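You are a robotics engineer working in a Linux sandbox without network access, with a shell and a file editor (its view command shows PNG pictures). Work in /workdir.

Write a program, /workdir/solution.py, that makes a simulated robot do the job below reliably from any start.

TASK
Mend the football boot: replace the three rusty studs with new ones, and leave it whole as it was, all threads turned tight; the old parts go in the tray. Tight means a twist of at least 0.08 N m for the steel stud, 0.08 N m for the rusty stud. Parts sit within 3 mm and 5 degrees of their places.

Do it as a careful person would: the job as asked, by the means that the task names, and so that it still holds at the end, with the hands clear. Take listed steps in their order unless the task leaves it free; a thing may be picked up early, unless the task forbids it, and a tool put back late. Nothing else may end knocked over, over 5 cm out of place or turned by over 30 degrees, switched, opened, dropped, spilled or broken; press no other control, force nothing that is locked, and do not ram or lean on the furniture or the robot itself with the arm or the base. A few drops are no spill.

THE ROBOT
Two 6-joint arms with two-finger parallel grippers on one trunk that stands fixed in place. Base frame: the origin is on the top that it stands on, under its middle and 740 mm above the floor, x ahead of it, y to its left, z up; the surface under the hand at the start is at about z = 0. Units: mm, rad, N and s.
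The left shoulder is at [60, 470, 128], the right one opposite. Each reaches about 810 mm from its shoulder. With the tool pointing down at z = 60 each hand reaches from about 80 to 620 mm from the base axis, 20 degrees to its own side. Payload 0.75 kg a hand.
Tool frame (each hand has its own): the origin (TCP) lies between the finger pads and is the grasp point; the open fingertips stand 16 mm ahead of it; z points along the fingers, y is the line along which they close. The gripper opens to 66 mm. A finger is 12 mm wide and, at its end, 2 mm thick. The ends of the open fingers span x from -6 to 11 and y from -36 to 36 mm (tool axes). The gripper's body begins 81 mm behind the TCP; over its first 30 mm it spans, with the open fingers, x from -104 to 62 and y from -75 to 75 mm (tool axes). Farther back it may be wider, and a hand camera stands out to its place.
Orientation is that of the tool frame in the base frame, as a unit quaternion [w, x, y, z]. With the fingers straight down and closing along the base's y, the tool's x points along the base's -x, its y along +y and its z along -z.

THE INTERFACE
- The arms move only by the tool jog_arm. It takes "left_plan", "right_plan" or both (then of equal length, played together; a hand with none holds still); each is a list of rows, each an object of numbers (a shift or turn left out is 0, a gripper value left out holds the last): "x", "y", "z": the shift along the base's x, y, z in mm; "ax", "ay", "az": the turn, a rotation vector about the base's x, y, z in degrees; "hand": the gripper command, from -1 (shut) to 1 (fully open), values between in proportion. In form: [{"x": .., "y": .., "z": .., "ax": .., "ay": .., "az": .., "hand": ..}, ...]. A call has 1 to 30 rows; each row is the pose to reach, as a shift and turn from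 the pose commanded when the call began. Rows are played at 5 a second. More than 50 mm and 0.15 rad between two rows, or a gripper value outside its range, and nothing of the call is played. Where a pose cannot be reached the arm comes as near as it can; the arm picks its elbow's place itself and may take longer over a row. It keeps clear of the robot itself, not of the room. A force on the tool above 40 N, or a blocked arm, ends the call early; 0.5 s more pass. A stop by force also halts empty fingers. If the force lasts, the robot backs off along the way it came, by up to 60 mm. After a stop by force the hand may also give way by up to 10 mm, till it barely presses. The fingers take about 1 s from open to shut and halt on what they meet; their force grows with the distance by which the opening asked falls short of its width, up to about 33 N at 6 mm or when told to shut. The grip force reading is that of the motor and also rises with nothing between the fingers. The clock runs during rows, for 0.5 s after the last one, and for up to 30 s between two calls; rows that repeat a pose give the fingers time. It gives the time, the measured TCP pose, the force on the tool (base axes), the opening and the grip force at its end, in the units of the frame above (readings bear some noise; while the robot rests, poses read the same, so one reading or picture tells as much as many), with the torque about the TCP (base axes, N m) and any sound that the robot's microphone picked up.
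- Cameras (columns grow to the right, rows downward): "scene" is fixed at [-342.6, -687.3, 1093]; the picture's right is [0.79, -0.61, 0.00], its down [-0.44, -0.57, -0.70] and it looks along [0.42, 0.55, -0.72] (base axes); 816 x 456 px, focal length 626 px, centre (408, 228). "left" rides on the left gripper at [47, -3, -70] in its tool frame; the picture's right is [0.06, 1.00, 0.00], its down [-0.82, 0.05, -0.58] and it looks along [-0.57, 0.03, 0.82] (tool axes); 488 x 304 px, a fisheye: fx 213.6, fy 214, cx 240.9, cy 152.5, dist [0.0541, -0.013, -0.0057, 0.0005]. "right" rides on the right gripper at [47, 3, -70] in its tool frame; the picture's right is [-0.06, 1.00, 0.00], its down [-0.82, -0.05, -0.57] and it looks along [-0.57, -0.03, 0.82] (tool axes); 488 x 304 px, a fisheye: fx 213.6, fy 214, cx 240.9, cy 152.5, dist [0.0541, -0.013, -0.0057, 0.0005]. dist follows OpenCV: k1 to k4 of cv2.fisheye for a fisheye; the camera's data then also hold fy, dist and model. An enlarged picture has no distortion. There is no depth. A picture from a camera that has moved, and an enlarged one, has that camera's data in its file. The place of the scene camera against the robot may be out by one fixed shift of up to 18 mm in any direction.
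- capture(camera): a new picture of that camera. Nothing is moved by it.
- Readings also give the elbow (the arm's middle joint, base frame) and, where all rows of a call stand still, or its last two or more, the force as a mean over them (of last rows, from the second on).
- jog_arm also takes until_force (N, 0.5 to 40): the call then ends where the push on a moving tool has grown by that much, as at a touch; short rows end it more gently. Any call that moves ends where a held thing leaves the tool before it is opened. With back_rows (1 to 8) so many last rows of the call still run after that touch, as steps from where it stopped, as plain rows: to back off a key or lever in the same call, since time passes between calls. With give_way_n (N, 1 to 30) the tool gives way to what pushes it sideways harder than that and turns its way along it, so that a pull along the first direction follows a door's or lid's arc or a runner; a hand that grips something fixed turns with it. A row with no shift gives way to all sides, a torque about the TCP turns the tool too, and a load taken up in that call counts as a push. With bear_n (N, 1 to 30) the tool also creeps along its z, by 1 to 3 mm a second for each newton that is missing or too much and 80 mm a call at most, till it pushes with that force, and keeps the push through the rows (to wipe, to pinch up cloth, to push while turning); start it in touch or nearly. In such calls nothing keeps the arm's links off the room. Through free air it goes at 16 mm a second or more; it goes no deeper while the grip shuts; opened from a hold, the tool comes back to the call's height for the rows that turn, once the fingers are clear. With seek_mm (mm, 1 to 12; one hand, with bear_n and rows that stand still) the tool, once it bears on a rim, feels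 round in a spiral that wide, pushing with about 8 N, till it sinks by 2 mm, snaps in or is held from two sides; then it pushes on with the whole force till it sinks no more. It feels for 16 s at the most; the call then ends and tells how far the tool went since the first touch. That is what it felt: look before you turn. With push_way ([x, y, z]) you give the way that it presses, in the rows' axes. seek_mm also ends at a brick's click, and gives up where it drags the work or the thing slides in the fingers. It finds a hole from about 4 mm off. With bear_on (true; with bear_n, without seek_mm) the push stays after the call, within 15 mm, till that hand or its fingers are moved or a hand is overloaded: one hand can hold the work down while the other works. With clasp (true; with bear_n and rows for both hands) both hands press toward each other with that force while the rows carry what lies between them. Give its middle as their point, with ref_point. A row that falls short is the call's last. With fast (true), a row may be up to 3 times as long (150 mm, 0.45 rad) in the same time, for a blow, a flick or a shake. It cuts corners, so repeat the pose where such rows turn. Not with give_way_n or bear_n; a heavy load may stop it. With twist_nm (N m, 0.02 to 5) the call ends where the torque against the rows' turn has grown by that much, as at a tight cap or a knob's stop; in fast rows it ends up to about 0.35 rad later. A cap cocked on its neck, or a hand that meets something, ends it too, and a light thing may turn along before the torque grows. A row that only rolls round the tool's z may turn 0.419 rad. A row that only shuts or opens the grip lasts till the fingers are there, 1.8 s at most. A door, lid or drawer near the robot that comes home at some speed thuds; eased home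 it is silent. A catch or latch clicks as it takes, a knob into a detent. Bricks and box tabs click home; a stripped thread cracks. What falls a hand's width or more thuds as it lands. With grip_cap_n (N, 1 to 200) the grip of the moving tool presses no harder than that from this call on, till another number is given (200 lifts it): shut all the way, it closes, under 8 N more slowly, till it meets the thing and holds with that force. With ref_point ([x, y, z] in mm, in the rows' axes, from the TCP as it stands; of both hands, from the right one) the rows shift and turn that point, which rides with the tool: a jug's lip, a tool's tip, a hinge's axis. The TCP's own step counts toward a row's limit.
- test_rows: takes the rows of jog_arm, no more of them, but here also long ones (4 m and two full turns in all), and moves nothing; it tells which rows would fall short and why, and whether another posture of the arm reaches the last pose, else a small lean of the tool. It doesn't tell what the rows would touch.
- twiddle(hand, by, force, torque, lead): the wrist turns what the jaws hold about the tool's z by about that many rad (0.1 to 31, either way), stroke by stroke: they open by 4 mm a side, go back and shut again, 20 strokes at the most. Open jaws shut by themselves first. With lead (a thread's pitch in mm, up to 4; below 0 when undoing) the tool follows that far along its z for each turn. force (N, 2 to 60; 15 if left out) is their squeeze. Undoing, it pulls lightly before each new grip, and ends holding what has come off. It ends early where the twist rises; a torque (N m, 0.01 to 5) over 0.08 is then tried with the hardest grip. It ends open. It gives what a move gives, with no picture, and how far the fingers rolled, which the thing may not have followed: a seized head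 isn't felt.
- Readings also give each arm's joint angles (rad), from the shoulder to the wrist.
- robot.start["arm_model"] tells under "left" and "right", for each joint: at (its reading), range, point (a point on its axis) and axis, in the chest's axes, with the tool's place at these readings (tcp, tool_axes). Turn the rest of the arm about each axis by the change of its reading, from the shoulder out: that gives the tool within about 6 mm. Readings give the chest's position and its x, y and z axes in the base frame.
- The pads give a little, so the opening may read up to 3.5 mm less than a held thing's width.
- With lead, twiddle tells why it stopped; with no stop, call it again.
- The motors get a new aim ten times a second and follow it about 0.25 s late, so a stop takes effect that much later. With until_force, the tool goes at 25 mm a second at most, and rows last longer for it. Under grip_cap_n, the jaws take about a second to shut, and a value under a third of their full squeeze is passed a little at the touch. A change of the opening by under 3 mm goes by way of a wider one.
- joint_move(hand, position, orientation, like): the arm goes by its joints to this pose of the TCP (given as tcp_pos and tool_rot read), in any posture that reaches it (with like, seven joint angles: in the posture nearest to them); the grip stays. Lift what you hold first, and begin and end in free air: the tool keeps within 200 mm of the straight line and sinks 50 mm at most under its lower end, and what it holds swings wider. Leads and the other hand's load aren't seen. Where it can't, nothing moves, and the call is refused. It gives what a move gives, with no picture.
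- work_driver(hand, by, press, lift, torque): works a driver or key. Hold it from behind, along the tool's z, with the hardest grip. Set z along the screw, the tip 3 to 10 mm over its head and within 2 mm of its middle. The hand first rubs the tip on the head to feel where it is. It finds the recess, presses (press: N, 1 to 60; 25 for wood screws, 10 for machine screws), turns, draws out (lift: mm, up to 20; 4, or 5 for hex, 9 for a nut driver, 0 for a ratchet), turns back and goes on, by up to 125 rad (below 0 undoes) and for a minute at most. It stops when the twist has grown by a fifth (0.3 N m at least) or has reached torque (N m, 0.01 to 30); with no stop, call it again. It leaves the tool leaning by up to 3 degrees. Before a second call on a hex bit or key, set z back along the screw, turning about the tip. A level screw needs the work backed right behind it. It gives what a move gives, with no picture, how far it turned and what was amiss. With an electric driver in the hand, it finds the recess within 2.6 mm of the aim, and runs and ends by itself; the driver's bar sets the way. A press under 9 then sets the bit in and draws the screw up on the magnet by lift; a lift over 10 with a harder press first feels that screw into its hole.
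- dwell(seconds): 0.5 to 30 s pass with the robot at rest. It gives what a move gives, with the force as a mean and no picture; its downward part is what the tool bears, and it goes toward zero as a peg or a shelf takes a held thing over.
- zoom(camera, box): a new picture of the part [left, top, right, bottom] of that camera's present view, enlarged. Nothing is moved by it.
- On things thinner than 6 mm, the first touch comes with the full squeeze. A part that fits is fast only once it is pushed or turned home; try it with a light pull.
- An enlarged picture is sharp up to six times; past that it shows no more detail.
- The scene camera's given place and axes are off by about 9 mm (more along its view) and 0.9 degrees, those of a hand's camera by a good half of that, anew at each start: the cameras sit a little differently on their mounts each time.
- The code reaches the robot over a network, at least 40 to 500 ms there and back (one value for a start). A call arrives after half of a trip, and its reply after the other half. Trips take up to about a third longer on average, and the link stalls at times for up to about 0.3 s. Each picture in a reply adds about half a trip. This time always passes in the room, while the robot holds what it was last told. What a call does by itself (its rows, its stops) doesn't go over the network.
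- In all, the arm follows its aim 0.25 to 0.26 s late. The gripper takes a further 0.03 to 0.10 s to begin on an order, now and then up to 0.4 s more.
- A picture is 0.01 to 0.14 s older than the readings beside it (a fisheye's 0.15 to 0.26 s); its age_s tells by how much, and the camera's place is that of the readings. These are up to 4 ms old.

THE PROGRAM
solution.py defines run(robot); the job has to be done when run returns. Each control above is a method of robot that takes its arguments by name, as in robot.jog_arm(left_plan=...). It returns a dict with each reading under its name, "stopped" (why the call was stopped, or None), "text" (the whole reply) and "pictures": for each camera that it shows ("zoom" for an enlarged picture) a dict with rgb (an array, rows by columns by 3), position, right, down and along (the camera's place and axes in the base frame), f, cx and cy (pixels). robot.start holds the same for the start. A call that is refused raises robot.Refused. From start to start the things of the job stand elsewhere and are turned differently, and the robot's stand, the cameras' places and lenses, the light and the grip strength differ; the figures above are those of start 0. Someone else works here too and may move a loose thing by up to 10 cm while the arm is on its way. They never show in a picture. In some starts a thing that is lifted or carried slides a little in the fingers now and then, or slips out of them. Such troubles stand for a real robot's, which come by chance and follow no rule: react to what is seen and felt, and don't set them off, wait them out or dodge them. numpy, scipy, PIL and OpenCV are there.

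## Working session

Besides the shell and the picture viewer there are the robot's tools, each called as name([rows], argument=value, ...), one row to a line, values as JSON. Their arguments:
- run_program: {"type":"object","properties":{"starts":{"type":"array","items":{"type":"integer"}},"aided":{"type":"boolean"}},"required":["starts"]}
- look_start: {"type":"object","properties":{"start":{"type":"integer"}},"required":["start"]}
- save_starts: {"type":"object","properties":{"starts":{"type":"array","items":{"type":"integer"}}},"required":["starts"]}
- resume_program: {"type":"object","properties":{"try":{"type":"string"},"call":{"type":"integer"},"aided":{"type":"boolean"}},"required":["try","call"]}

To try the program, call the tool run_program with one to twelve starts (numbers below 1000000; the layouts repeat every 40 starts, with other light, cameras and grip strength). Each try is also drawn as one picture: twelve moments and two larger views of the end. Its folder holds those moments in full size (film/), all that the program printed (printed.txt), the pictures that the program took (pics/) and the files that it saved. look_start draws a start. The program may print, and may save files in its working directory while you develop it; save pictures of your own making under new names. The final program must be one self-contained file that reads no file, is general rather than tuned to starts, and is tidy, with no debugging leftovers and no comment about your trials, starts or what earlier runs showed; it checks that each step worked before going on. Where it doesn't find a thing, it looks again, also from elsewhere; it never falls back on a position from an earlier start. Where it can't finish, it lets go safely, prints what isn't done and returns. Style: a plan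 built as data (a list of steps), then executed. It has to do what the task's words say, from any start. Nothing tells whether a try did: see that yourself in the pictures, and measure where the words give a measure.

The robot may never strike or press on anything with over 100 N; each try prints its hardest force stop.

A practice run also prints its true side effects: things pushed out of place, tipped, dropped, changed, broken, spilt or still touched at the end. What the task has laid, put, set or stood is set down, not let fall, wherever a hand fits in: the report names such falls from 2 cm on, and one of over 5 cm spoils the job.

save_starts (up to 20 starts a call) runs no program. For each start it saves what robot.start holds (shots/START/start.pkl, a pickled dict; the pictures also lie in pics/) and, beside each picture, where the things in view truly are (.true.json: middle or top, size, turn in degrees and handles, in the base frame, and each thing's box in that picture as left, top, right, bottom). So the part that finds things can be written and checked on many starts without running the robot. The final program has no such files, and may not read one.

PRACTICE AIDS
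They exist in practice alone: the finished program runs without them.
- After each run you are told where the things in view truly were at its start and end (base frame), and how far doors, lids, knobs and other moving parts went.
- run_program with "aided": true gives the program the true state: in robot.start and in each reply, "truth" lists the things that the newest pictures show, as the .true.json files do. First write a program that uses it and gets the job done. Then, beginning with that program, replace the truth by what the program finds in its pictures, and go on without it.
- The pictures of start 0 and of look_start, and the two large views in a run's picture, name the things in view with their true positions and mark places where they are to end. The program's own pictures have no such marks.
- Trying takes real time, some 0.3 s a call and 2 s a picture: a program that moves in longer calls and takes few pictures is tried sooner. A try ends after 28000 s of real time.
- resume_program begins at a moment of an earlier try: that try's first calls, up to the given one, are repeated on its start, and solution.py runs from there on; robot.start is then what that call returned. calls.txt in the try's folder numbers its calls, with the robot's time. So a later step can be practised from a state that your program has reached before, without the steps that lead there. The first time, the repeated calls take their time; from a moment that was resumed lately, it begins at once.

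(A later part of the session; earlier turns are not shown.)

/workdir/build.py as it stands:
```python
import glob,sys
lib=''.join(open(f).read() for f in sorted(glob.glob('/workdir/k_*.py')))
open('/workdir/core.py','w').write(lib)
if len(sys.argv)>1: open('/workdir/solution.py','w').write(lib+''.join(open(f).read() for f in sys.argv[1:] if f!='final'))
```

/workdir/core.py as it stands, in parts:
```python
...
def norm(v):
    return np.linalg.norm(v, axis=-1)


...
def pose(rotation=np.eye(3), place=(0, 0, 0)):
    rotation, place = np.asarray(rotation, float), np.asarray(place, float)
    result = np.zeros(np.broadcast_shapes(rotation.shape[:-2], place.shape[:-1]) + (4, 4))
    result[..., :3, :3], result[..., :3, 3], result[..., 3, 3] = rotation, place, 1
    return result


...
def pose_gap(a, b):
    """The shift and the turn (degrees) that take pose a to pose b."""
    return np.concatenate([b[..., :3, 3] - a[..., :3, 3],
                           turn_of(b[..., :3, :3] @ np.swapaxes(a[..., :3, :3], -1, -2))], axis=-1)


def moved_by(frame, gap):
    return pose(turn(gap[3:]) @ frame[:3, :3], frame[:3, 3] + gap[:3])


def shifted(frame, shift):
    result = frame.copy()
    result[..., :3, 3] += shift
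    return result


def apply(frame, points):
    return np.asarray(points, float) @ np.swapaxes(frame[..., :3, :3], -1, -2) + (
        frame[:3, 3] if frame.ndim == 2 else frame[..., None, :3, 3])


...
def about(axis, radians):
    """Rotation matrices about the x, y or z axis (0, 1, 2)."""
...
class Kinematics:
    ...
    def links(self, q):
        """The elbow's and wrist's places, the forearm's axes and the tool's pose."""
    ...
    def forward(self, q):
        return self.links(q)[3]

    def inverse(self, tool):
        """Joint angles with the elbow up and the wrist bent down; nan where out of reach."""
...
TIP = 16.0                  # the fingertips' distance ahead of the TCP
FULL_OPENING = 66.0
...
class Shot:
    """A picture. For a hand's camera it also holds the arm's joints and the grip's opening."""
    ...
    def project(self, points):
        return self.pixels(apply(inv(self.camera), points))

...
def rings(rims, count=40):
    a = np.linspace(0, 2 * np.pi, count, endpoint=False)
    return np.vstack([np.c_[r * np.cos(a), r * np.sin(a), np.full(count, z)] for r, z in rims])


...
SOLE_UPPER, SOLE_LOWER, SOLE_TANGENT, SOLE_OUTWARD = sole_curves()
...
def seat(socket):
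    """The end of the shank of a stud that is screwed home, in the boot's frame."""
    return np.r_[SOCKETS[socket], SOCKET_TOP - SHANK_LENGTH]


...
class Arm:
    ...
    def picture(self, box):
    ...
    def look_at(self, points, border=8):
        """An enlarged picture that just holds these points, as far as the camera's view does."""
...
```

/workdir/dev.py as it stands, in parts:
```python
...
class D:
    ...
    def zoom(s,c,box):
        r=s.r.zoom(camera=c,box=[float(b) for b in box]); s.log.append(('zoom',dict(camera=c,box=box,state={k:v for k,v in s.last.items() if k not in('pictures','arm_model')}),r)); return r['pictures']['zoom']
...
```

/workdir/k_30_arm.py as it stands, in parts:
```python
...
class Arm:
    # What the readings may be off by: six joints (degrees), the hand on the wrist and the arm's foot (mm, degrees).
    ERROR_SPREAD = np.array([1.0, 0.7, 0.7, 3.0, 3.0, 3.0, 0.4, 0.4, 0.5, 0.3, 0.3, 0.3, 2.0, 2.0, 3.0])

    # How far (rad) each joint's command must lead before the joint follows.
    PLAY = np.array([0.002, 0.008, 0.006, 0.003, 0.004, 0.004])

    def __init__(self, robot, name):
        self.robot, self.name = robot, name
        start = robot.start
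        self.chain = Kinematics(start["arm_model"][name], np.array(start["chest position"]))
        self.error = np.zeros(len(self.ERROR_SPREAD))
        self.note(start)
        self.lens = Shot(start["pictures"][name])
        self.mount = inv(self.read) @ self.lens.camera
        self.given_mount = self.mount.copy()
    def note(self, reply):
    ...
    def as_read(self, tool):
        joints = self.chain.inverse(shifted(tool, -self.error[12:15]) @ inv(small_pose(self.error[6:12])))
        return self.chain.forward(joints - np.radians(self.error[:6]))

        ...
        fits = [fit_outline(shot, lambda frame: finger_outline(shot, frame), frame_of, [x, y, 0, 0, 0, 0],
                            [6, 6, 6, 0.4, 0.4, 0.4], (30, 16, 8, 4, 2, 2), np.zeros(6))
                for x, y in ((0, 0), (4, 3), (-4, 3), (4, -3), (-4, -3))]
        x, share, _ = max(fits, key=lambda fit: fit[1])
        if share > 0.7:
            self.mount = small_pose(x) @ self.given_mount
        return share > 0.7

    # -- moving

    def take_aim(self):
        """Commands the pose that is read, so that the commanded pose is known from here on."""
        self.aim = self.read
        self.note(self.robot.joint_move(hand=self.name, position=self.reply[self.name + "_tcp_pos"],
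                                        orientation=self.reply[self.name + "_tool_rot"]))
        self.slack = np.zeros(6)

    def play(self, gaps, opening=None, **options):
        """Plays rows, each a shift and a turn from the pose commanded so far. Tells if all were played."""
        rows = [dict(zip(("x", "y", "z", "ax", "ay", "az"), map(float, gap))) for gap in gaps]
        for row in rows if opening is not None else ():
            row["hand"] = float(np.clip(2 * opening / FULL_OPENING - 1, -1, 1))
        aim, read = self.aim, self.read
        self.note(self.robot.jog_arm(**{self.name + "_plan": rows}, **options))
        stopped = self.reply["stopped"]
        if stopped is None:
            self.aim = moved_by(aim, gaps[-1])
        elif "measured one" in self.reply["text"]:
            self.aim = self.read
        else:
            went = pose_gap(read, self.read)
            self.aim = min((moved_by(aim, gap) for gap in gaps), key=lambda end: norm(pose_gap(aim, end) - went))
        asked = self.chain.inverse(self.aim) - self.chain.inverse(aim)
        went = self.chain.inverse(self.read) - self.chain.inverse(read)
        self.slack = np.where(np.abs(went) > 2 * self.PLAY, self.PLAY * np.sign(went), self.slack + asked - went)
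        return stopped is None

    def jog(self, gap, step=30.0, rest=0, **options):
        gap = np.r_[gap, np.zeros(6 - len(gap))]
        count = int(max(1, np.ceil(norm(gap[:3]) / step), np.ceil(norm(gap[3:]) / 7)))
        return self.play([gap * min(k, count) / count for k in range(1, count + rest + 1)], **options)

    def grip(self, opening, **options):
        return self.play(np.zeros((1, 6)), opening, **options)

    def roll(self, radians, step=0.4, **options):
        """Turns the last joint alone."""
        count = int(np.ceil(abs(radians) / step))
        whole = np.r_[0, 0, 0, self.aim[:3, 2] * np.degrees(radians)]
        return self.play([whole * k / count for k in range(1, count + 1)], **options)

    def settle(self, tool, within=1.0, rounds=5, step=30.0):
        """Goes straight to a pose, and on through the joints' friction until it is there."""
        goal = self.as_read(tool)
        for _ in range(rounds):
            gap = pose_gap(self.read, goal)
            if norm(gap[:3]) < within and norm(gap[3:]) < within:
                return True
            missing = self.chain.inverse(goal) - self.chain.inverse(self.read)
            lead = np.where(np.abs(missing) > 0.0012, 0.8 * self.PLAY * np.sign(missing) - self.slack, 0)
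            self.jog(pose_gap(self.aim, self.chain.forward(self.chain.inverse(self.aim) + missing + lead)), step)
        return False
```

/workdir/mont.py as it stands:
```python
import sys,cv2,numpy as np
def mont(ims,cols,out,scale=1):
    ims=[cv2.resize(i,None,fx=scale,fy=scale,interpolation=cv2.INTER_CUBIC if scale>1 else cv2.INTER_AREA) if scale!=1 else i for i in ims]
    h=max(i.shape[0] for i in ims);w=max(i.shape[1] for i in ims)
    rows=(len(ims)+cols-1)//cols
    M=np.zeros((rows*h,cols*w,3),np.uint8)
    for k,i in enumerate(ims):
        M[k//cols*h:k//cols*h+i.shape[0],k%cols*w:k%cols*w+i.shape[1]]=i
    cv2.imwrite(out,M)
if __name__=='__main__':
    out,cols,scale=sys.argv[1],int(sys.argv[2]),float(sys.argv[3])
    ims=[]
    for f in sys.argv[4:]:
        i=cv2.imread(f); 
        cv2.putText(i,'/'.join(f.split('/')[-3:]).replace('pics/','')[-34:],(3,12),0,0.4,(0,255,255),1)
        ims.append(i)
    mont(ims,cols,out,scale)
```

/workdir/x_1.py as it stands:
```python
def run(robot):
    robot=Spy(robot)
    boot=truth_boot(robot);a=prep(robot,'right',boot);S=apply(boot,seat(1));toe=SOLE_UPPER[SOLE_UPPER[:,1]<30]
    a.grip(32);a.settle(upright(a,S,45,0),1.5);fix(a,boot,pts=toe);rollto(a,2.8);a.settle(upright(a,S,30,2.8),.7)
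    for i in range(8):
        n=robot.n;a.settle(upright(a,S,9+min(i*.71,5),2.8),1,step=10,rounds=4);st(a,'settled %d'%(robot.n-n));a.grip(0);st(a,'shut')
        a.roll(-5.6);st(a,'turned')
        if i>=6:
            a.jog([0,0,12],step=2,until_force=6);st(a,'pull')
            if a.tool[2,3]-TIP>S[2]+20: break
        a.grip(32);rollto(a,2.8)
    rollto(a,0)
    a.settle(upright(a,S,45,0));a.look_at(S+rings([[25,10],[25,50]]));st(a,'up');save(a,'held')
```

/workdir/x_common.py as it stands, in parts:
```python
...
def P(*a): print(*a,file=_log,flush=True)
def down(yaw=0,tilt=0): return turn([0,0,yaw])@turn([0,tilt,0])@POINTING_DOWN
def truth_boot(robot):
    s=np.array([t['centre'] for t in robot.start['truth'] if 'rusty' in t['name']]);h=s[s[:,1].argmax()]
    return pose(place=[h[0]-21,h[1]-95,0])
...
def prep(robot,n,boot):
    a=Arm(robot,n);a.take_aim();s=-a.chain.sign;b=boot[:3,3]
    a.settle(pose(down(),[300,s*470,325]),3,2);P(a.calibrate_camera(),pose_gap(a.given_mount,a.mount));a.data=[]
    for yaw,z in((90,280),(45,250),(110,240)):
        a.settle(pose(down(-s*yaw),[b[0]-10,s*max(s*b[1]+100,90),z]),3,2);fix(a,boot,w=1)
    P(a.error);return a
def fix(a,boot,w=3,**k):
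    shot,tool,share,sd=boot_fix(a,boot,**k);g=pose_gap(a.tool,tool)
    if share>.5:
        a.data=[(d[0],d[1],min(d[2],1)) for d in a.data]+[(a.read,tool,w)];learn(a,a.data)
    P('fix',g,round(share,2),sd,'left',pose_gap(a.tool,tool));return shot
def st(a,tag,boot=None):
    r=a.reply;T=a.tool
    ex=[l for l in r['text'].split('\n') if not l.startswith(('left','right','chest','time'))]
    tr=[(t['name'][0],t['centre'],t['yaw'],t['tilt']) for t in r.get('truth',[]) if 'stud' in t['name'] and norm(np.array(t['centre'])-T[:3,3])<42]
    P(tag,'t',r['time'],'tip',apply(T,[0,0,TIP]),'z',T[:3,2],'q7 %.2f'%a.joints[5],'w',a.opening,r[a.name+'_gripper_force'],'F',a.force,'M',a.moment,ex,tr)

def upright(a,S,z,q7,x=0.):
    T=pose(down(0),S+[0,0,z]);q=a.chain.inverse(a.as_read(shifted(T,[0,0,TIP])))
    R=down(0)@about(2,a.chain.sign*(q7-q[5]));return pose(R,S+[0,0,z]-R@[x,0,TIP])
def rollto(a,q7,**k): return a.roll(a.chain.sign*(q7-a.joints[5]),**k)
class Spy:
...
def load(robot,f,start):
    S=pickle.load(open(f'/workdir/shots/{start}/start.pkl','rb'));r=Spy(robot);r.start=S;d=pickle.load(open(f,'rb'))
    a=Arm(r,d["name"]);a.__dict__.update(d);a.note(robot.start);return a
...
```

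```bash
cd /workdir
python3 - <<'E'
s=open('k_30_arm.py').read()
i=s.index("    # -- moving")
s=s[:i]+'''    # -- moving

    def lead(self, joints, way):
        """How far the joints' commands must lead to hold them against gravity and to move them this way."""
        elbow, wrist, _, tool = self.chain.links(joints)
        outward = about(2, self.chain.sign * joints[0])[:, 0]
        upper, fore, hand = np.diff([self.chain.shoulder, elbow, wrist, tool[:3, 3]], axis=0) @ outward / 100
        sag = [0, 5.0 * upper + 3.6 * fore + 0.5 * hand, 2.4 * fore + 2.2 * hand, 0, 1 + 1.2 * hand, 0]
        friction = [2, max(3, 2.9 * upper + 3.3 * fore), 1 + 2.6 * abs(fore), 3, 4.5, 2]
        return (np.multiply(friction, way) - sag) / 1000

    def take_aim(self):
        """Commands a pose outright, so that the commanded pose is known from here on."""
        self.aim = self.chain.forward(self.joints + self.lead(self.joints, 0))
        x, y, z, w = Rotation.from_matrix(self.aim[:3, :3]).as_quat()
        self.note(self.robot.joint_move(hand=self.name, position=self.aim[:3, 3].tolist(), orientation=[w, x, y, z]))

    def play(self, gaps, opening=None, **options):
        """Plays rows, each a shift and a turn from the pose commanded so far. Tells if all were played."""
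        rows = [dict(zip(("x", "y", "z", "ax", "ay", "az"), map(float, gap))) for gap in gaps]
        for row in rows if opening is not None else ():
            row["hand"] = float(np.clip(2 * opening / FULL_OPENING - 1, -1, 1))
        aim, read = self.aim, self.read
        self.note(self.robot.jog_arm(**{self.name + "_plan": rows}, **options))
        stopped = self.reply["stopped"]
        if stopped is None:
            self.aim = moved_by(aim, gaps[-1])
        elif "measured one" in self.reply["text"]:
            self.aim = self.read
        else:
            went = pose_gap(read, self.read)
            self.aim = min((moved_by(aim, gap) for gap in gaps), key=lambda end: norm(pose_gap(aim, end) - went))
        return stopped is None

    def command(self, aims, step=40.0, **options):
        """Commands these poses one after the other, in rows no longer than `step`."""
        rows = []
        for start, end in zip([self.aim] + list(aims), aims):
            gap = pose_gap(start, end)
            count = int(max(1, np.ceil(norm(gap[:3]) / step), np.ceil(norm(gap[3:]) / 8)))
            rows += [moved_by(start, gap * k / count) for k in range(1, count + 1)]
        return all(self.play([pose_gap(self.aim, row) for row in rows[first:first + 20]], **options)
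                   for first in range(0, len(rows), 20))

    def follow(self, path, **options):
        """Takes the joints through these angles."""
        ways = np.clip(np.diff([self.joints] + list(path), axis=0) / 0.0015, -1, 1)
        return self.command([self.chain.forward(q + self.lead(q, way)) for q, way in zip(path, ways)], **options)

    def slide(self, tool, step=20.0, **options):
        """Goes straight to a pose."""
        start = self.tool
        gap = pose_gap(start, tool)
        count = int(max(1, np.ceil(norm(gap[:3]) / step), np.ceil(norm(gap[3:]) / 6)))
        poses = np.array([moved_by(start, gap * k / count) for k in range(1, count + 1)])
        return self.follow(self.chain.inverse(self.as_read(poses)), **options)

    def jog(self, shift, step=30.0, **options):
        return self.command([shifted(self.aim, shift)], step, **options)

    def grip(self, opening, **options):
        return self.play(np.zeros((1, 6)), opening, **options)

    def roll(self, radians, step=0.4, **options):
        """Turns the last joint alone."""
        count = int(np.ceil(abs(radians) / step))
        whole = np.r_[0, 0, 0, self.aim[:3, 2] * np.degrees(radians)]
        return self.play([whole * k / count for k in range(1, count + 1)], **options)

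    def settle(self, tool, within=1.0, rounds=8, point=(0, 0, TIP)):
        """Brings a point of the tool to its place in this pose, with as few of the heavy joints as will do."""
        goal = self.as_read(tool) @ pose(place=point)
        weight = np.array([1, 1, 1, 0.6, 0.6, 0.6])

        def miss(joints):
            return pose_gap(self.chain.forward(joints) @ pose(place=point), goal) * weight

        push = np.zeros(6)
        for _ in range(rounds):
            joints = self.chain.inverse(self.read)
            gap = miss(joints)
            if norm(gap) < within:
                return True
            slope = np.array([(gap - miss(joints + 1e-4 * e)) / 1e-4 for e in np.eye(6)]).T
            for free in ([3, 4, 5], [2, 3, 4, 5], [0, 2, 3, 4, 5], [0, 1, 2, 3, 4, 5]):
                change = np.zeros(6)
                change[free] = np.linalg.lstsq(slope[:, free], gap, rcond=None)[0]
                if norm(gap - slope @ change) < 0.6 * within:
                    break
            way = np.clip(change / 0.0015, -1, 1)
            push *= np.sign(push) == np.sign(change)
            if not self.command([self.chain.forward(joints + change + push + self.lead(joints, way))]):
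                return False
            stuck = (self.chain.inverse(self.read) - joints) * way < 0.3 * np.abs(change)
            push = np.clip(push + stuck * 0.0025 * way, -0.008, 0.008)
        return norm(miss(self.chain.inverse(self.read))) < within
'''
s=s.replace('''    # How far (rad) each joint's command must lead before the joint follows.
    PLAY = np.array([0.002, 0.008, 0.006, 0.003, 0.004, 0.004])

''','')
open('k_30_arm.py','w').write(s)
s=open('x_common.py').read()
s=s.replace("a.settle(pose(down(),[300,s*470,325]),3,2)","a.slide(pose(down(),[300,s*470,325]),40)").replace("a.settle(pose(down(-s*yaw),[b[0]-10,s*max(s*b[1]+100,90),z]),3,2)","a.slide(pose(down(-s*yaw),[b[0]-10,s*max(s*b[1]+100,90),z]),40)")
s+='''
def go(a,T,w=1,step=20):
    n=a.robot.n;a.slide(T,step);g0=pose_gap(a.tool,T);ok=a.settle(T,w);P('   go',g0,ok,a.robot.n-n,pose_gap(a.tool,T))
'''
open('x_common.py','w').write(s)
open('x_1.py','w').write('''def run(robot):
    robot=Spy(robot)
    boot=truth_boot(robot);a=prep(robot,'right',boot);S=apply(boot,seat(1));toe=SOLE_UPPER[SOLE_UPPER[:,1]<30]
    a.grip(32);go(a,upright(a,S,45,0),1.5);fix(a,boot,pts=toe);rollto(a,2.8);go(a,upright(a,S,30,2.8,1))
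    go(a,upright(a,S,10,2.8,1),1.2,5);a.grip(0);st(a,'shut')
    for i in range(8): a.roll(-.05);st(a,'undo %.3f'%(a.chain.inverse(a.aim)[5]-a.chain.inverse(a.read)[5]))
    a.roll(-5.2);st(a,'turned')
    for i in range(44):
        a.roll(4.6 if i==0 else .1 if i<25 else .2)
        st(a,'more %.3f'%(a.chain.inverse(a.aim)[5]-a.chain.inverse(a.read)[5]))
        if a.joints[5]>2.75:
            a.grip(32);rollto(a,-2.8);go(a,upright(a,S,10,-2.8,1),1.2,5);a.grip(0)
        if a.opening<10: break
''')
E
python3 build.py x_common.py x_1.py
```

```text
(no output)
```

run_program(starts=[6], aided=true)

```text
start 6: the program ran to its end; ended at 76 s after 75 calls; force stops 0; side effects: rusty stud is still touched; picture: runs/019_start6/film.png
truly, at the start (base frame, mm): steel stud middle [219.0, 60.0, 164.0], turned -90.0 degrees; steel stud middle [178.0, -231.0, 13.0], turned -108.0 degrees; steel stud middle [151.0, -32.0, 13.0], turned 135.0 degrees; steel stud middle [268.0, -75.0, 164.0], turned -90.0 degrees; steel stud middle [218.0, -130.0, 164.0], turned -90.0 degrees; steel stud middle [134.0, -183.0, 13.0], turned -170.0 degrees; rusty stud middle [261.0, 60.0, 164.0], turned -90.0 degrees; rusty stud middle [213.0, -75.0, 164.0], turned -90.0 degrees; rusty stud middle [267.0, -130.0, 164.0], turned -90.0 degrees; scrap tray top [302.0, 175.0, 4.0], turned 6.0 degrees; tray middle [302.0, 175.0, 14.0], turned 6.0 degrees; leaflet middle [491.0, -173.0, 133.0], turned -108.0 degrees
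truly, at the end (base frame, mm): steel stud middle [219.0, 60.0, 164.0], turned -90.0 degrees; steel stud middle [178.0, -231.0, 13.0], turned -108.0 degrees; steel stud middle [151.0, -32.0, 13.0], turned 135.0 degrees; steel stud middle [268.0, -75.0, 164.0], turned -90.0 degrees; steel stud middle [218.0, -130.0, 164.0], turned -90.0 degrees; steel stud middle [134.0, -183.0, 13.0], turned -170.0 degrees; rusty stud middle [261.0, 60.0, 164.0], turned -90.0 degrees; rusty stud middle [213.0, -75.0, 164.0], turned -90.0 degrees; rusty stud middle [267.0, -130.0, 164.0], turned -90.0 degrees; scrap tray top [302.0, 175.0, 4.0], turned 6.0 degrees; leaflet middle [491.0, -173.0, 133.0], turned -108.0 degrees; tray middle [302.0, 175.0, 14.0], turned 6.0 degrees
```

```bash
cd /workdir && sed 's/z \[.*q7/q7/' runs/019_start6/log.txt | cut -c1-250
```

```text
True [-2.38  1.39 -3.25 -0.46 -0.01 -0.02]
fix [-5.62 -3.71  0.51  1.72  3.43  0.22] 0.89 [0.86 0.35 0.44 0.15 0.37 0.08] left [-0.01 -0.09 -0.04  0.06  0.01  0.  ]
fix [-0.61  3.12  0.16  0.13  0.47  1.7 ] 0.87 [0.71 0.41 0.41 0.2  0.38 0.12] left [-0.22  0.72  0.11  0.03  0.17  0.96]
fix [-0.49  0.43 -0.57  0.28 -0.23 -0.44] 0.88 [0.55 0.23 0.34 0.13 0.33 0.07] left [-0.24  0.08 -0.38  0.13 -0.11 -0.02]
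[-1.26 -0.4   0.19  4.11  0.13 -1.05  0.12  0.11  0.    0.09  0.21 -0.01  0.16 -1.94 -1.64]
   go [-0.6  -0.3   0.65  0.03 -0.03 -0.39] True 1 [-0.6  -0.3   0.65  0.03 -0.03 -0.39]
fix [-0.68 -0.3  -0.35 -0.06 -0.22  0.8 ] 0.9 [0.61 0.5  0.36 0.47 0.54 0.39] left [-0.1  -0.02 -0.06 -0.01 -0.02  0.03]
   go [ 0.08 -0.88 -0.89 -0.32  0.1   0.2 ] True 2 [ 0.01  0.33  0.25 -0.07  0.16  0.14]
   go [ 0.16 -0.26  0.91  0.08  0.   -0.03] True 1 [ 0.16 -0.26  0.91  0.08  0.   -0.03]
shut t 23.1 tip [ 266.58 -129.68  159.13] q7 2.80 w 17.6 33.0 F [0.2 0.7 7.4] M [-0.1   0.   -0.01] [] [('r', [267.0, -130.0, 164.0], -90.0, 0)]
undo -0.022 t 23.9 tip [ 266.55 -129.67  159.14] q7 2.77 w 17.6 32.6 F [-1.6 -1.1  3.2] M [ 0.08 -0.05 -0.15] [] [('r', [267.0, -130.0, 164.0], -88.0, 0)]
undo -0.016 t 24.6 tip [ 266.53 -129.66  159.15] q7 2.72 w 17.6 32.6 F [-0.8 -0.3  3.9] M [ 0.07 -0.01 -0.12] [] [('r', [267.0, -130.0, 164.0], -85.0, 0)]
undo -0.019 t 25.4 tip [ 266.53 -129.63  159.15] q7 2.67 w 17.6 33.0 F [-1.3 -0.8  4.2] M [ 0.01 -0.04 -0.13] [] [('r', [267.0, -130.0, 164.0], -83.0, 0)]
undo -0.019 t 26.2 tip [ 266.62 -129.76  159.14] q7 2.62 w 17.6 32.5 F [-1.3 -0.2  2.5] M [ 0.07 -0.07 -0.11] [] [('r', [267.0, -130.0, 164.0], -80.0, 0)]
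undo -0.018 t 26.9 tip [ 266.6  -129.65  159.14] q7 2.57 w 17.6 33.2 F [-0.6 -0.7  2.2] M [ 0.02  0.   -0.13] [] [('r', [267.0, -130.0, 164.0], -77.0, 0)]
undo -0.022 t 27.8 tip [ 266.6  -129.73  159.14] q7 2.52 w 17.6 33.3 F [0.9 1.6 4.8] M [-0.05  0.03 -0.12] [] [('r', [267.0, -130.0, 164.0], -74.0, 0)]
undo -0.019 t 28.5 tip [ 266.56 -129.78  159.13] q7 2.46 w 17.6 32.9 F [-0.8 -0.8  5.5] M [-0.05  0.03 -0.12] [] [('r', [267.0, -130.0, 164.0], -71.0, 0)]
undo -0.012 t 29.3 tip [ 266.53 -129.74  159.16] q7 2.41 w 17.6 32.7 F [0.4 1.8 2.2] M [-0.02 -0.03 -0.05] [] [('r', [267.0, -130.0, 164.0], -68.0, 0)]
turned t 32.4 tip [ 266.72 -129.91  159.44] q7 -2.79 w 17.6 32.5 F [0.7 1.3 5.7] M [-0.03  0.   -0.01] [] [('r', [267.0, -130.0, 165.0], -130.0, 0)]
more 0.011 t 35.4 tip [ 266.4  -129.73  158.92] q7 1.79 w 17.6 33.0 F [ 0.2  1.7 -0.2] M [ 0.1  -0.12  0.01] [] [('r', [267.0, -130.0, 164.0], -32.0, 0)]
more 0.004 t 36.1 tip [ 266.45 -129.73  158.9 ] q7 1.89 w 17.6 33.4 F [0.4 1.2 1.7] M [ 0.15 -0.13  0.02] [] [('r', [267.0, -130.0, 164.0], -38.0, 0)]
more 0.010 t 36.9 tip [ 266.43 -129.73  158.93] q7 1.99 w 17.6 32.9 F [1.7 1.  2.1] M [ 0.03 -0.14  0.03] [] [('r', [267.0, -130.0, 164.0], -44.0, 0)]
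more 0.008 t 37.8 tip [ 266.46 -129.71  158.92] q7 2.09 w 17.6 32.9 F [0.4 1.9 2.9] M [ 0.11 -0.11  0.01] [] [('r', [267.0, -130.0, 164.0], -49.0, 0)]
more 0.010 t 38.6 tip [ 266.5  -129.69  158.82] q7 2.19 w 17.6 32.7 F [1.  2.1 2.9] M [ 0.01 -0.14  0.02] [] [('r', [267.0, -130.0, 164.0], -55.0, 0)]
more 0.009 t 39.4 tip [ 266.52 -129.71  158.82] q7 2.29 w 17.6 33.5 F [0.4 2.6 2.5] M [-0.04 -0.18  0.01] [] [('r', [267.0, -130.0, 164.0], -61.0, 0)]
more 0.008 t 40.2 tip [ 266.58 -129.74  158.78] q7 2.39 w 17.6 33.1 F [-0.3  2.   3.2] M [ 0.05 -0.07  0.08] [] [('r', [267.0, -130.0, 164.0], -66.0, 0)]
more 0.011 t 41.2 tip [ 266.61 -129.71  158.8 ] q7 2.49 w 17.6 33.0 F [0.9 1.7 3.8] M [ 0.02 -0.14  0.09] [] [('r', [267.0, -130.0, 164.0], -72.0, 0)]
more 0.021 t 41.9 tip [ 266.53 -129.74  158.79] q7 2.58 w 17.6 32.4 F [0.3 0.9 3.1] M [-0.02 -0.16  0.14] [] [('r', [267.0, -130.0, 164.0], -77.0, 0)]
more 0.018 t 42.7 tip [ 266.53 -129.83  158.81] q7 2.68 w 17.6 32.8 F [-0.6 -0.9  1.4] M [ 0.08 -0.25  0.14] [] [('r', [267.0, -130.0, 164.0], -82.0, 0)]
more 0.019 t 43.4 tip [ 266.6  -129.85  158.68] q7 2.78 w 17.6 32.8 F [1.7 0.4 6.6] M [-0.06  0.01  0.12] [] [('r', [267.0, -130.0, 164.0], -88.0, 0)]
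   go [-0.17 -0.6  -1.59  0.04  0.01 -0.27] True 2 [-0.68 -0.27  0.14 -0.02  0.22  0.12]
more 0.023 t 51.2 tip [ 266.82 -129.91  160.64] q7 -2.72 w 17.6 33.3 F [-0.5  0.7  1.3] M [ 0.08 -0.02  0.21] [] [('r', [267.0, -130.0, 164.0], -90.0, 0)]
more 0.037 t 52.1 tip [ 266.6  -130.    160.58] q7 -2.63 w 17.6 33.0 F [1.8 2.6 3.2] M [ 0.02 -0.03  0.3 ] [] [('r', [267.0, -130.0, 164.0], -90.0, 0)]
more 0.040 t 52.9 tip [ 266.3  -130.18  160.56] q7 -2.54 w 17.7 32.8 F [1.1 2.1 0.7] M [-0.02 -0.11  0.27] [] [('r', [267.0, -130.0, 164.0], -90.0, 0)]
more 0.027 t 53.6 tip [ 265.97 -130.09  160.69] q7 -2.42 w 17.6 33.5 F [0.6 1.6 0.2] M [ 0.03 -0.08  0.22] [] [('r', [267.0, -130.0, 164.0], -90.0, 0)]
more 0.024 t 54.4 tip [ 266.1  -130.05  160.56] q7 -2.32 w 17.6 33.0 F [1.6 1.9 0. ] M [ 0.06 -0.09  0.17] [] [('r', [267.0, -130.0, 164.0], -90.0, 0)]
more 0.037 t 55.1 tip [ 265.7  -130.09  160.56] q7 -2.23 w 17.6 33.1 F [-0.3  0.6 -0.4] M [ 0.04 -0.06  0.29] [] [('r', [267.0, -130.0, 164.0], -90.0, 0)]
more 0.033 t 55.9 tip [ 265.73 -129.96  160.52] q7 -2.13 w 17.4 33.2 F [1.4 1.  2.8] M [-0.14  0.03  0.26] [] [('r', [267.0, -130.0, 164.0], -90.0, 0)]
more 0.026 t 56.6 tip [ 265.22 -130.09  160.62] q7 -2.02 w 17.3 33.3 F [0.8 2.8 1.1] M [-0.09  0.01  0.22] [] [('r', [267.0, -130.0, 164.0], -90.0, 0)]
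more 0.024 t 57.4 tip [ 264.89 -129.9   160.64] q7 -1.92 w 17.3 33.1 F [-0.6  1.2  0.8] M [ 0.01 -0.03  0.21] [] [('r', [267.0, -130.0, 164.0], -90.0, 0)]
more 0.035 t 58.3 tip [ 264.36 -129.7   160.76] q7 -1.83 w 17.3 33.2 F [0.  2.7 0.4] M [-0.04 -0.03  0.3 ] [] [('r', [267.0, -130.0, 164.0], -90.0, 0)]
more 0.030 t 59.1 tip [ 264.17 -129.34  160.75] q7 -1.72 w 17.2 32.7 F [2.3 2.5 3.8] M [-0.16  0.11  0.26] [] [('r', [267.0, -130.0, 164.0], -90.0, 0)]
more 0.029 t 59.8 tip [ 264.34 -129.24  160.87] q7 -1.62 w 17.2 32.8 F [2.1 5.2 0. ] M [-0.14 -0.01  0.23] [] [('r', [267.0, -130.0, 164.0], -90.0, 0)]
more 0.030 t 60.6 tip [ 264.77 -129.24  160.86] q7 -1.53 w 17.2 33.2 F [ 1.8  2.8 -0.8] M [-0.02 -0.04  0.16] [] [('r', [267.0, -130.0, 164.0], -90.0, 0)]
more 0.042 t 61.4 tip [ 264.43 -128.62  160.79] q7 -1.44 w 17.2 33.3 F [1.2 4.9 0.4] M [-0.02  0.    0.28] [] [('r', [267.0, -130.0, 164.0], -90.0, 0)]
more 0.028 t 62.2 tip [ 264.53 -127.96  160.87] q7 -1.22 w 17.5 32.4 F [2.6 5.2 0.7] M [-0.02  0.05  0.2 ] [] [('r', [267.0, -130.0, 164.0], -90.0, 0)]
more 0.040 t 63.0 tip [ 265.78 -128.97  160.86] q7 -1.03 w 17.3 32.9 F [2.  2.5 0.4] M [ 0.15 -0.01  0.33] [] [('r', [267.0, -130.0, 164.0], -90.0, 0)]
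more 0.023 t 63.7 tip [ 266.38 -130.52  160.75] q7 -0.82 w 17.5 32.7 F [ 1.4  1.4 -0.1] M [0.05 0.02 0.18] [] [('r', [267.0, -130.0, 164.0], -90.0, 0)]
more 0.038 t 64.5 tip [ 266.31 -130.87  160.74] q7 -0.63 w 17.5 32.7 F [2.1 0.7 0. ] M [ 0.09 -0.06  0.29] [] [('r', [267.0, -130.0, 164.0], -90.0, 0)]
more 0.027 t 65.3 tip [ 266.12 -131.37  160.54] q7 -0.42 w 17.3 33.0 F [1.8 1.8 0.7] M [-0.02 -0.07  0.21] [] [('r', [267.0, -130.0, 164.0], -90.0, 0)]
more 0.039 t 66.1 tip [ 265.97 -131.26  160.43] q7 -0.24 w 17.7 32.8 F [1.3 0.6 2. ] M [-0.04  0.01  0.29] [] [('r', [267.0, -130.0, 164.0], -90.0, 0)]
more 0.024 t 66.8 tip [ 266.16 -130.58  160.64] q7 -0.02 w 17.6 32.8 F [1.  3.7 0.1] M [-0.02 -0.09  0.18] [] [('r', [267.0, -130.0, 164.0], -90.0, 0)]
more 0.038 t 67.6 tip [ 265.89 -130.74  160.65] q7 0.17 w 17.5 33.2 F [1.6 2.1 2.9] M [-0.04 -0.01  0.28] [] [('r', [267.0, -130.0, 164.0], -90.0, 0)]
more 0.027 t 68.3 tip [ 265.83 -130.56  160.67] q7 0.38 w 17.4 33.2 F [0.7 1.  0.6] M [-0.04 -0.04  0.14] [] [('r', [267.0, -130.0, 164.0], -90.0, 0)]
more 0.041 t 69.1 tip [ 265.7  -130.52  160.57] q7 0.56 w 17.3 33.3 F [0.9 3.2 2.6] M [-0.12 -0.07  0.29] [] [('r', [267.0, -130.0, 164.0], -90.0, 0)]
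more 0.022 t 69.8 tip [ 265.51 -130.33  160.47] q7 0.78 w 17.6 33.1 F [0.7 1.1 3.2] M [-0.11 -0.04  0.14] [] [('r', [267.0, -130.0, 164.0], -90.0, 0)]
more 0.043 t 70.6 tip [ 265.19 -130.1   160.58] q7 0.96 w 17.4 32.8 F [1.1 2.9 1.3] M [-0.1  -0.08  0.27] [] [('r', [267.0, -130.0, 164.0], -90.0, 0)]
more 0.019 t 71.3 tip [ 264.81 -129.82  160.68] q7 1.19 w 17.4 33.1 F [-0.6  0.2  0. ] M [0.06 0.   0.18] [] [('r', [267.0, -130.0, 164.0], -90.0, 0)]
more 0.040 t 72.2 tip [ 264.13 -129.38  160.18] q7 1.36 w 17.4 32.8 F [0.7 3.2 2. ] M [-0.06  0.04  0.3 ] [] [('r', [267.0, -130.0, 164.0], -90.0, 0)]
more 0.029 t 73.0 tip [ 262.67 -128.15  160.38] q7 1.58 w 17.3 32.9 F [0.4 4.  0.5] M [-0.04 -0.03  0.22] [] [('r', [267.0, -130.0, 164.0], -90.0, 0)]
more 0.021 t 73.7 tip [ 261.85 -125.9   160.53] q7 1.78 w 16.2 33.0 F [0.8 5.9 1. ] M [-0.06  0.03  0.11] [] [('r', [267.0, -130.0, 164.0], -90.0, 0)]
more 0.023 t 74.5 tip [ 261.53 -124.02  160.41] q7 1.98 w 14.8 33.0 F [2.9 9.6 0.7] M [0.07 0.1  0.12] [] [('r', [267.0, -130.0, 164.0], -90.0, 0)]
more 0.022 t 75.2 tip [ 261.9  -121.57  160.54] q7 2.18 w 12.8 32.8 F [ 5.2 14.1  0.1] M [0.09 0.21 0.11] [] [('r', [267.0, -130.0, 164.0], -90.0, 0)]
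more 0.014 t 76.0 tip [ 262.23 -117.06  163.08] q7 2.39 w 0.0 0.5 F [ 4.7 17.9  5.7] M [ 0.34 -0.06  0.05] [] [('r', [267.0, -130.0, 164.0], -90.0, 0)]
```

```bash
cd /workdir
for d in runs/00[2-9]*; do echo $d $(ls $d/pics/*.png | wc -l); done; ls v; python3 - <<'E'
import glob,json
for f in sorted(glob.glob('/workdir/runs/00*/pics/*zoom.json')):
    j=json.load(open(f))
    if j.get('width',0)==816 or 'scene' in str(j)[:300]: print(f,j.get('f'))
print(j)
E
```

```text
runs/002_start1 3
runs/004_start1 10
runs/005_start1 8
runs/006_start1 33
runs/007_start4 21
runs/008_start1 16
runs/009_start2 37
runs/009_start3 37
runs/009_start6 38
a.png
b.png
med.png
{'position': [198.9, -185.8, 319.6], 'right': [-0.8661, 0.4963, 0.0601], 'down': [0.323, 0.464, 0.8249], 'along': [0.3816, 0.7338, -0.5622], 'f': 428.5, 'cx': 255.8, 'cy': 386.3, 'age_s': 0.2}
```

```bash
cd /workdir && cat > x_2.py <<'E'
def jgo(a,T):
    q=a.chain.inverse(a.as_read(T));q0=a.joints;n=int(np.ceil(max(np.abs(q-q0).max()/.08,1)));a.follow([q0+(q-q0)*k/n for k in range(1,n+1)])
def run(robot):
    robot=Spy(robot);boot=truth_boot(robot);out=[]
    l=prep(robot,'left',boot);jgo(l,pose(down(),[300,470,320]))
    r=prep(robot,'right',boot)
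    jgo(r,pose(down(90),[230,-100,320]));jgo(l,pose(down(-90,-70),[230,150,400]))
    for q7 in(0,1.57,-1.57,2.9):
        rollto(r,q7);s=l.look_at(apply(r.tool,rings([[110,20],[110,-220]])));out.append((s,r.tool,r.chain.links(r.joints)))
    rollto(r,0)
    s=l.picture([94,2,394,302]);out.append((s,r.tool,r.chain.links(r.joints)))
    jgo(l,pose(down(),[300,470,320]))
    sc=Shot(robot.start['pictures']['scene'])
    for pts in (apply(boot,rings([[120,0],[140,170]])),[[400,-450,0],[560,0,280],[400,0,0],[560,-450,280]],[[0,0,0],[-250,0,600],[60,60,0]],[[60,-470,0],[60,-470,450],r.tool[:3,3],[-100,-470,0]]):
        at=sc.project(np.array(pts,float));lo,hi=np.clip(at.min(0)-10,0,None),np.minimum(at.max(0)+10,[816,456])
        s=Shot(robot.zoom(camera='scene',box=[*map(float,lo),*map(float,hi)])['pictures']['zoom']);out.append((s,r.tool,r.chain.links(r.joints)))
    jgo(r,pose(down(20,-60),[180,-330,280]));out.append((r.picture([94,2,394,302]),r.tool,None))
    jgo(r,pose(down(0,-30)@about(2,1.2),[80,-130,200]));out.append((r.picture([94,2,394,302]),r.tool,None))
    pickle.dump([(s.__dict__,T,k) for s,T,k in out],open('out.pkl','wb'))
E
python3 build.py x_common.py x_2.py
```

```text
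(no output)
```

run_program(starts=[3], aided=true)

```text
start 3: the program ran to its end; ended at 76 s after 41 calls; force stops 0; side effects: none; picture: runs/020_start3/film.png
truly, at the start (base frame, mm): steel stud middle [269.0, 110.0, 164.0], turned -90.0 degrees; steel stud middle [409.0, -55.0, 13.0], turned 55.0 degrees; steel stud middle [216.0, -61.0, 13.0], turned -85.0 degrees; steel stud middle [318.0, -25.0, 164.0], turned -90.0 degrees; steel stud middle [268.0, -80.0, 164.0], turned -90.0 degrees; steel stud middle [246.0, -370.0, 13.0], turned 126.0 degrees; rusty stud middle [311.0, 110.0, 164.0], turned -90.0 degrees; rusty stud middle [263.0, -25.0, 164.0], turned -90.0 degrees; rusty stud middle [317.0, -80.0, 164.0], turned -90.0 degrees; scrap tray top [153.0, 101.0, 4.0], turned -153.0 degrees; tray middle [153.0, 101.0, 14.0], turned -153.0 degrees; leaflet middle [570.0, -188.0, 133.0], turned -88.0 degrees
truly, at the end (base frame, mm): steel stud middle [269.0, 110.0, 164.0], turned -90.0 degrees; steel stud middle [409.0, -55.0, 13.0], turned 55.0 degrees; steel stud middle [216.0, -61.0, 13.0], turned -85.0 degrees; steel stud middle [318.0, -25.0, 164.0], turned -90.0 degrees; steel stud middle [268.0, -80.0, 164.0], turned -90.0 degrees; steel stud middle [246.0, -370.0, 13.0], turned 126.0 degrees; rusty stud middle [311.0, 110.0, 164.0], turned -90.0 degrees; rusty stud middle [263.0, -25.0, 164.0], turned -90.0 degrees; rusty stud middle [317.0, -80.0, 164.0], turned -90.0 degrees; scrap tray top [153.0, 101.0, 4.0], turned -153.0 degrees; tray middle [153.0, 101.0, 14.0], turned -153.0 degrees
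```

```bash
cd /workdir && ls runs/020_start3/pics/*.png; f=$(ls runs/020_start3/pics/*zoom.png | tail -11); python3 mont.py v/a.png 3 1 $(echo "$f" | head -5) $(echo "$f" | tail -1);  python3 mont.py v/b.png 2 1 $(echo "$f" | tail -6 | head -5)
```

```text
runs/020_start3/pics/000_left.png
runs/020_start3/pics/000_right.png
runs/020_start3/pics/000_scene.png
runs/020_start3/pics/003_zoom.png
runs/020_start3/pics/006_zoom.png
runs/020_start3/pics/008_zoom.png
runs/020_start3/pics/011_zoom.png
runs/020_start3/pics/018_zoom.png
runs/020_start3/pics/020_zoom.png
runs/020_start3/pics/023_zoom.png
runs/020_start3/pics/026_zoom.png
runs/020_start3/pics/031_zoom.png
runs/020_start3/pics/033_zoom.png
runs/020_start3/pics/036_zoom.png
runs/020_start3/pics/038_zoom.png
runs/020_start3/pics/041_zoom.png
runs/020_start3/pics/044_zoom.png
runs/020_start3/pics/045_zoom.png
runs/020_start3/pics/046_zoom.png
runs/020_start3/pics/047_zoom.png
runs/020_start3/pics/050_zoom.png
runs/020_start3/pics/052_zoom.png
```

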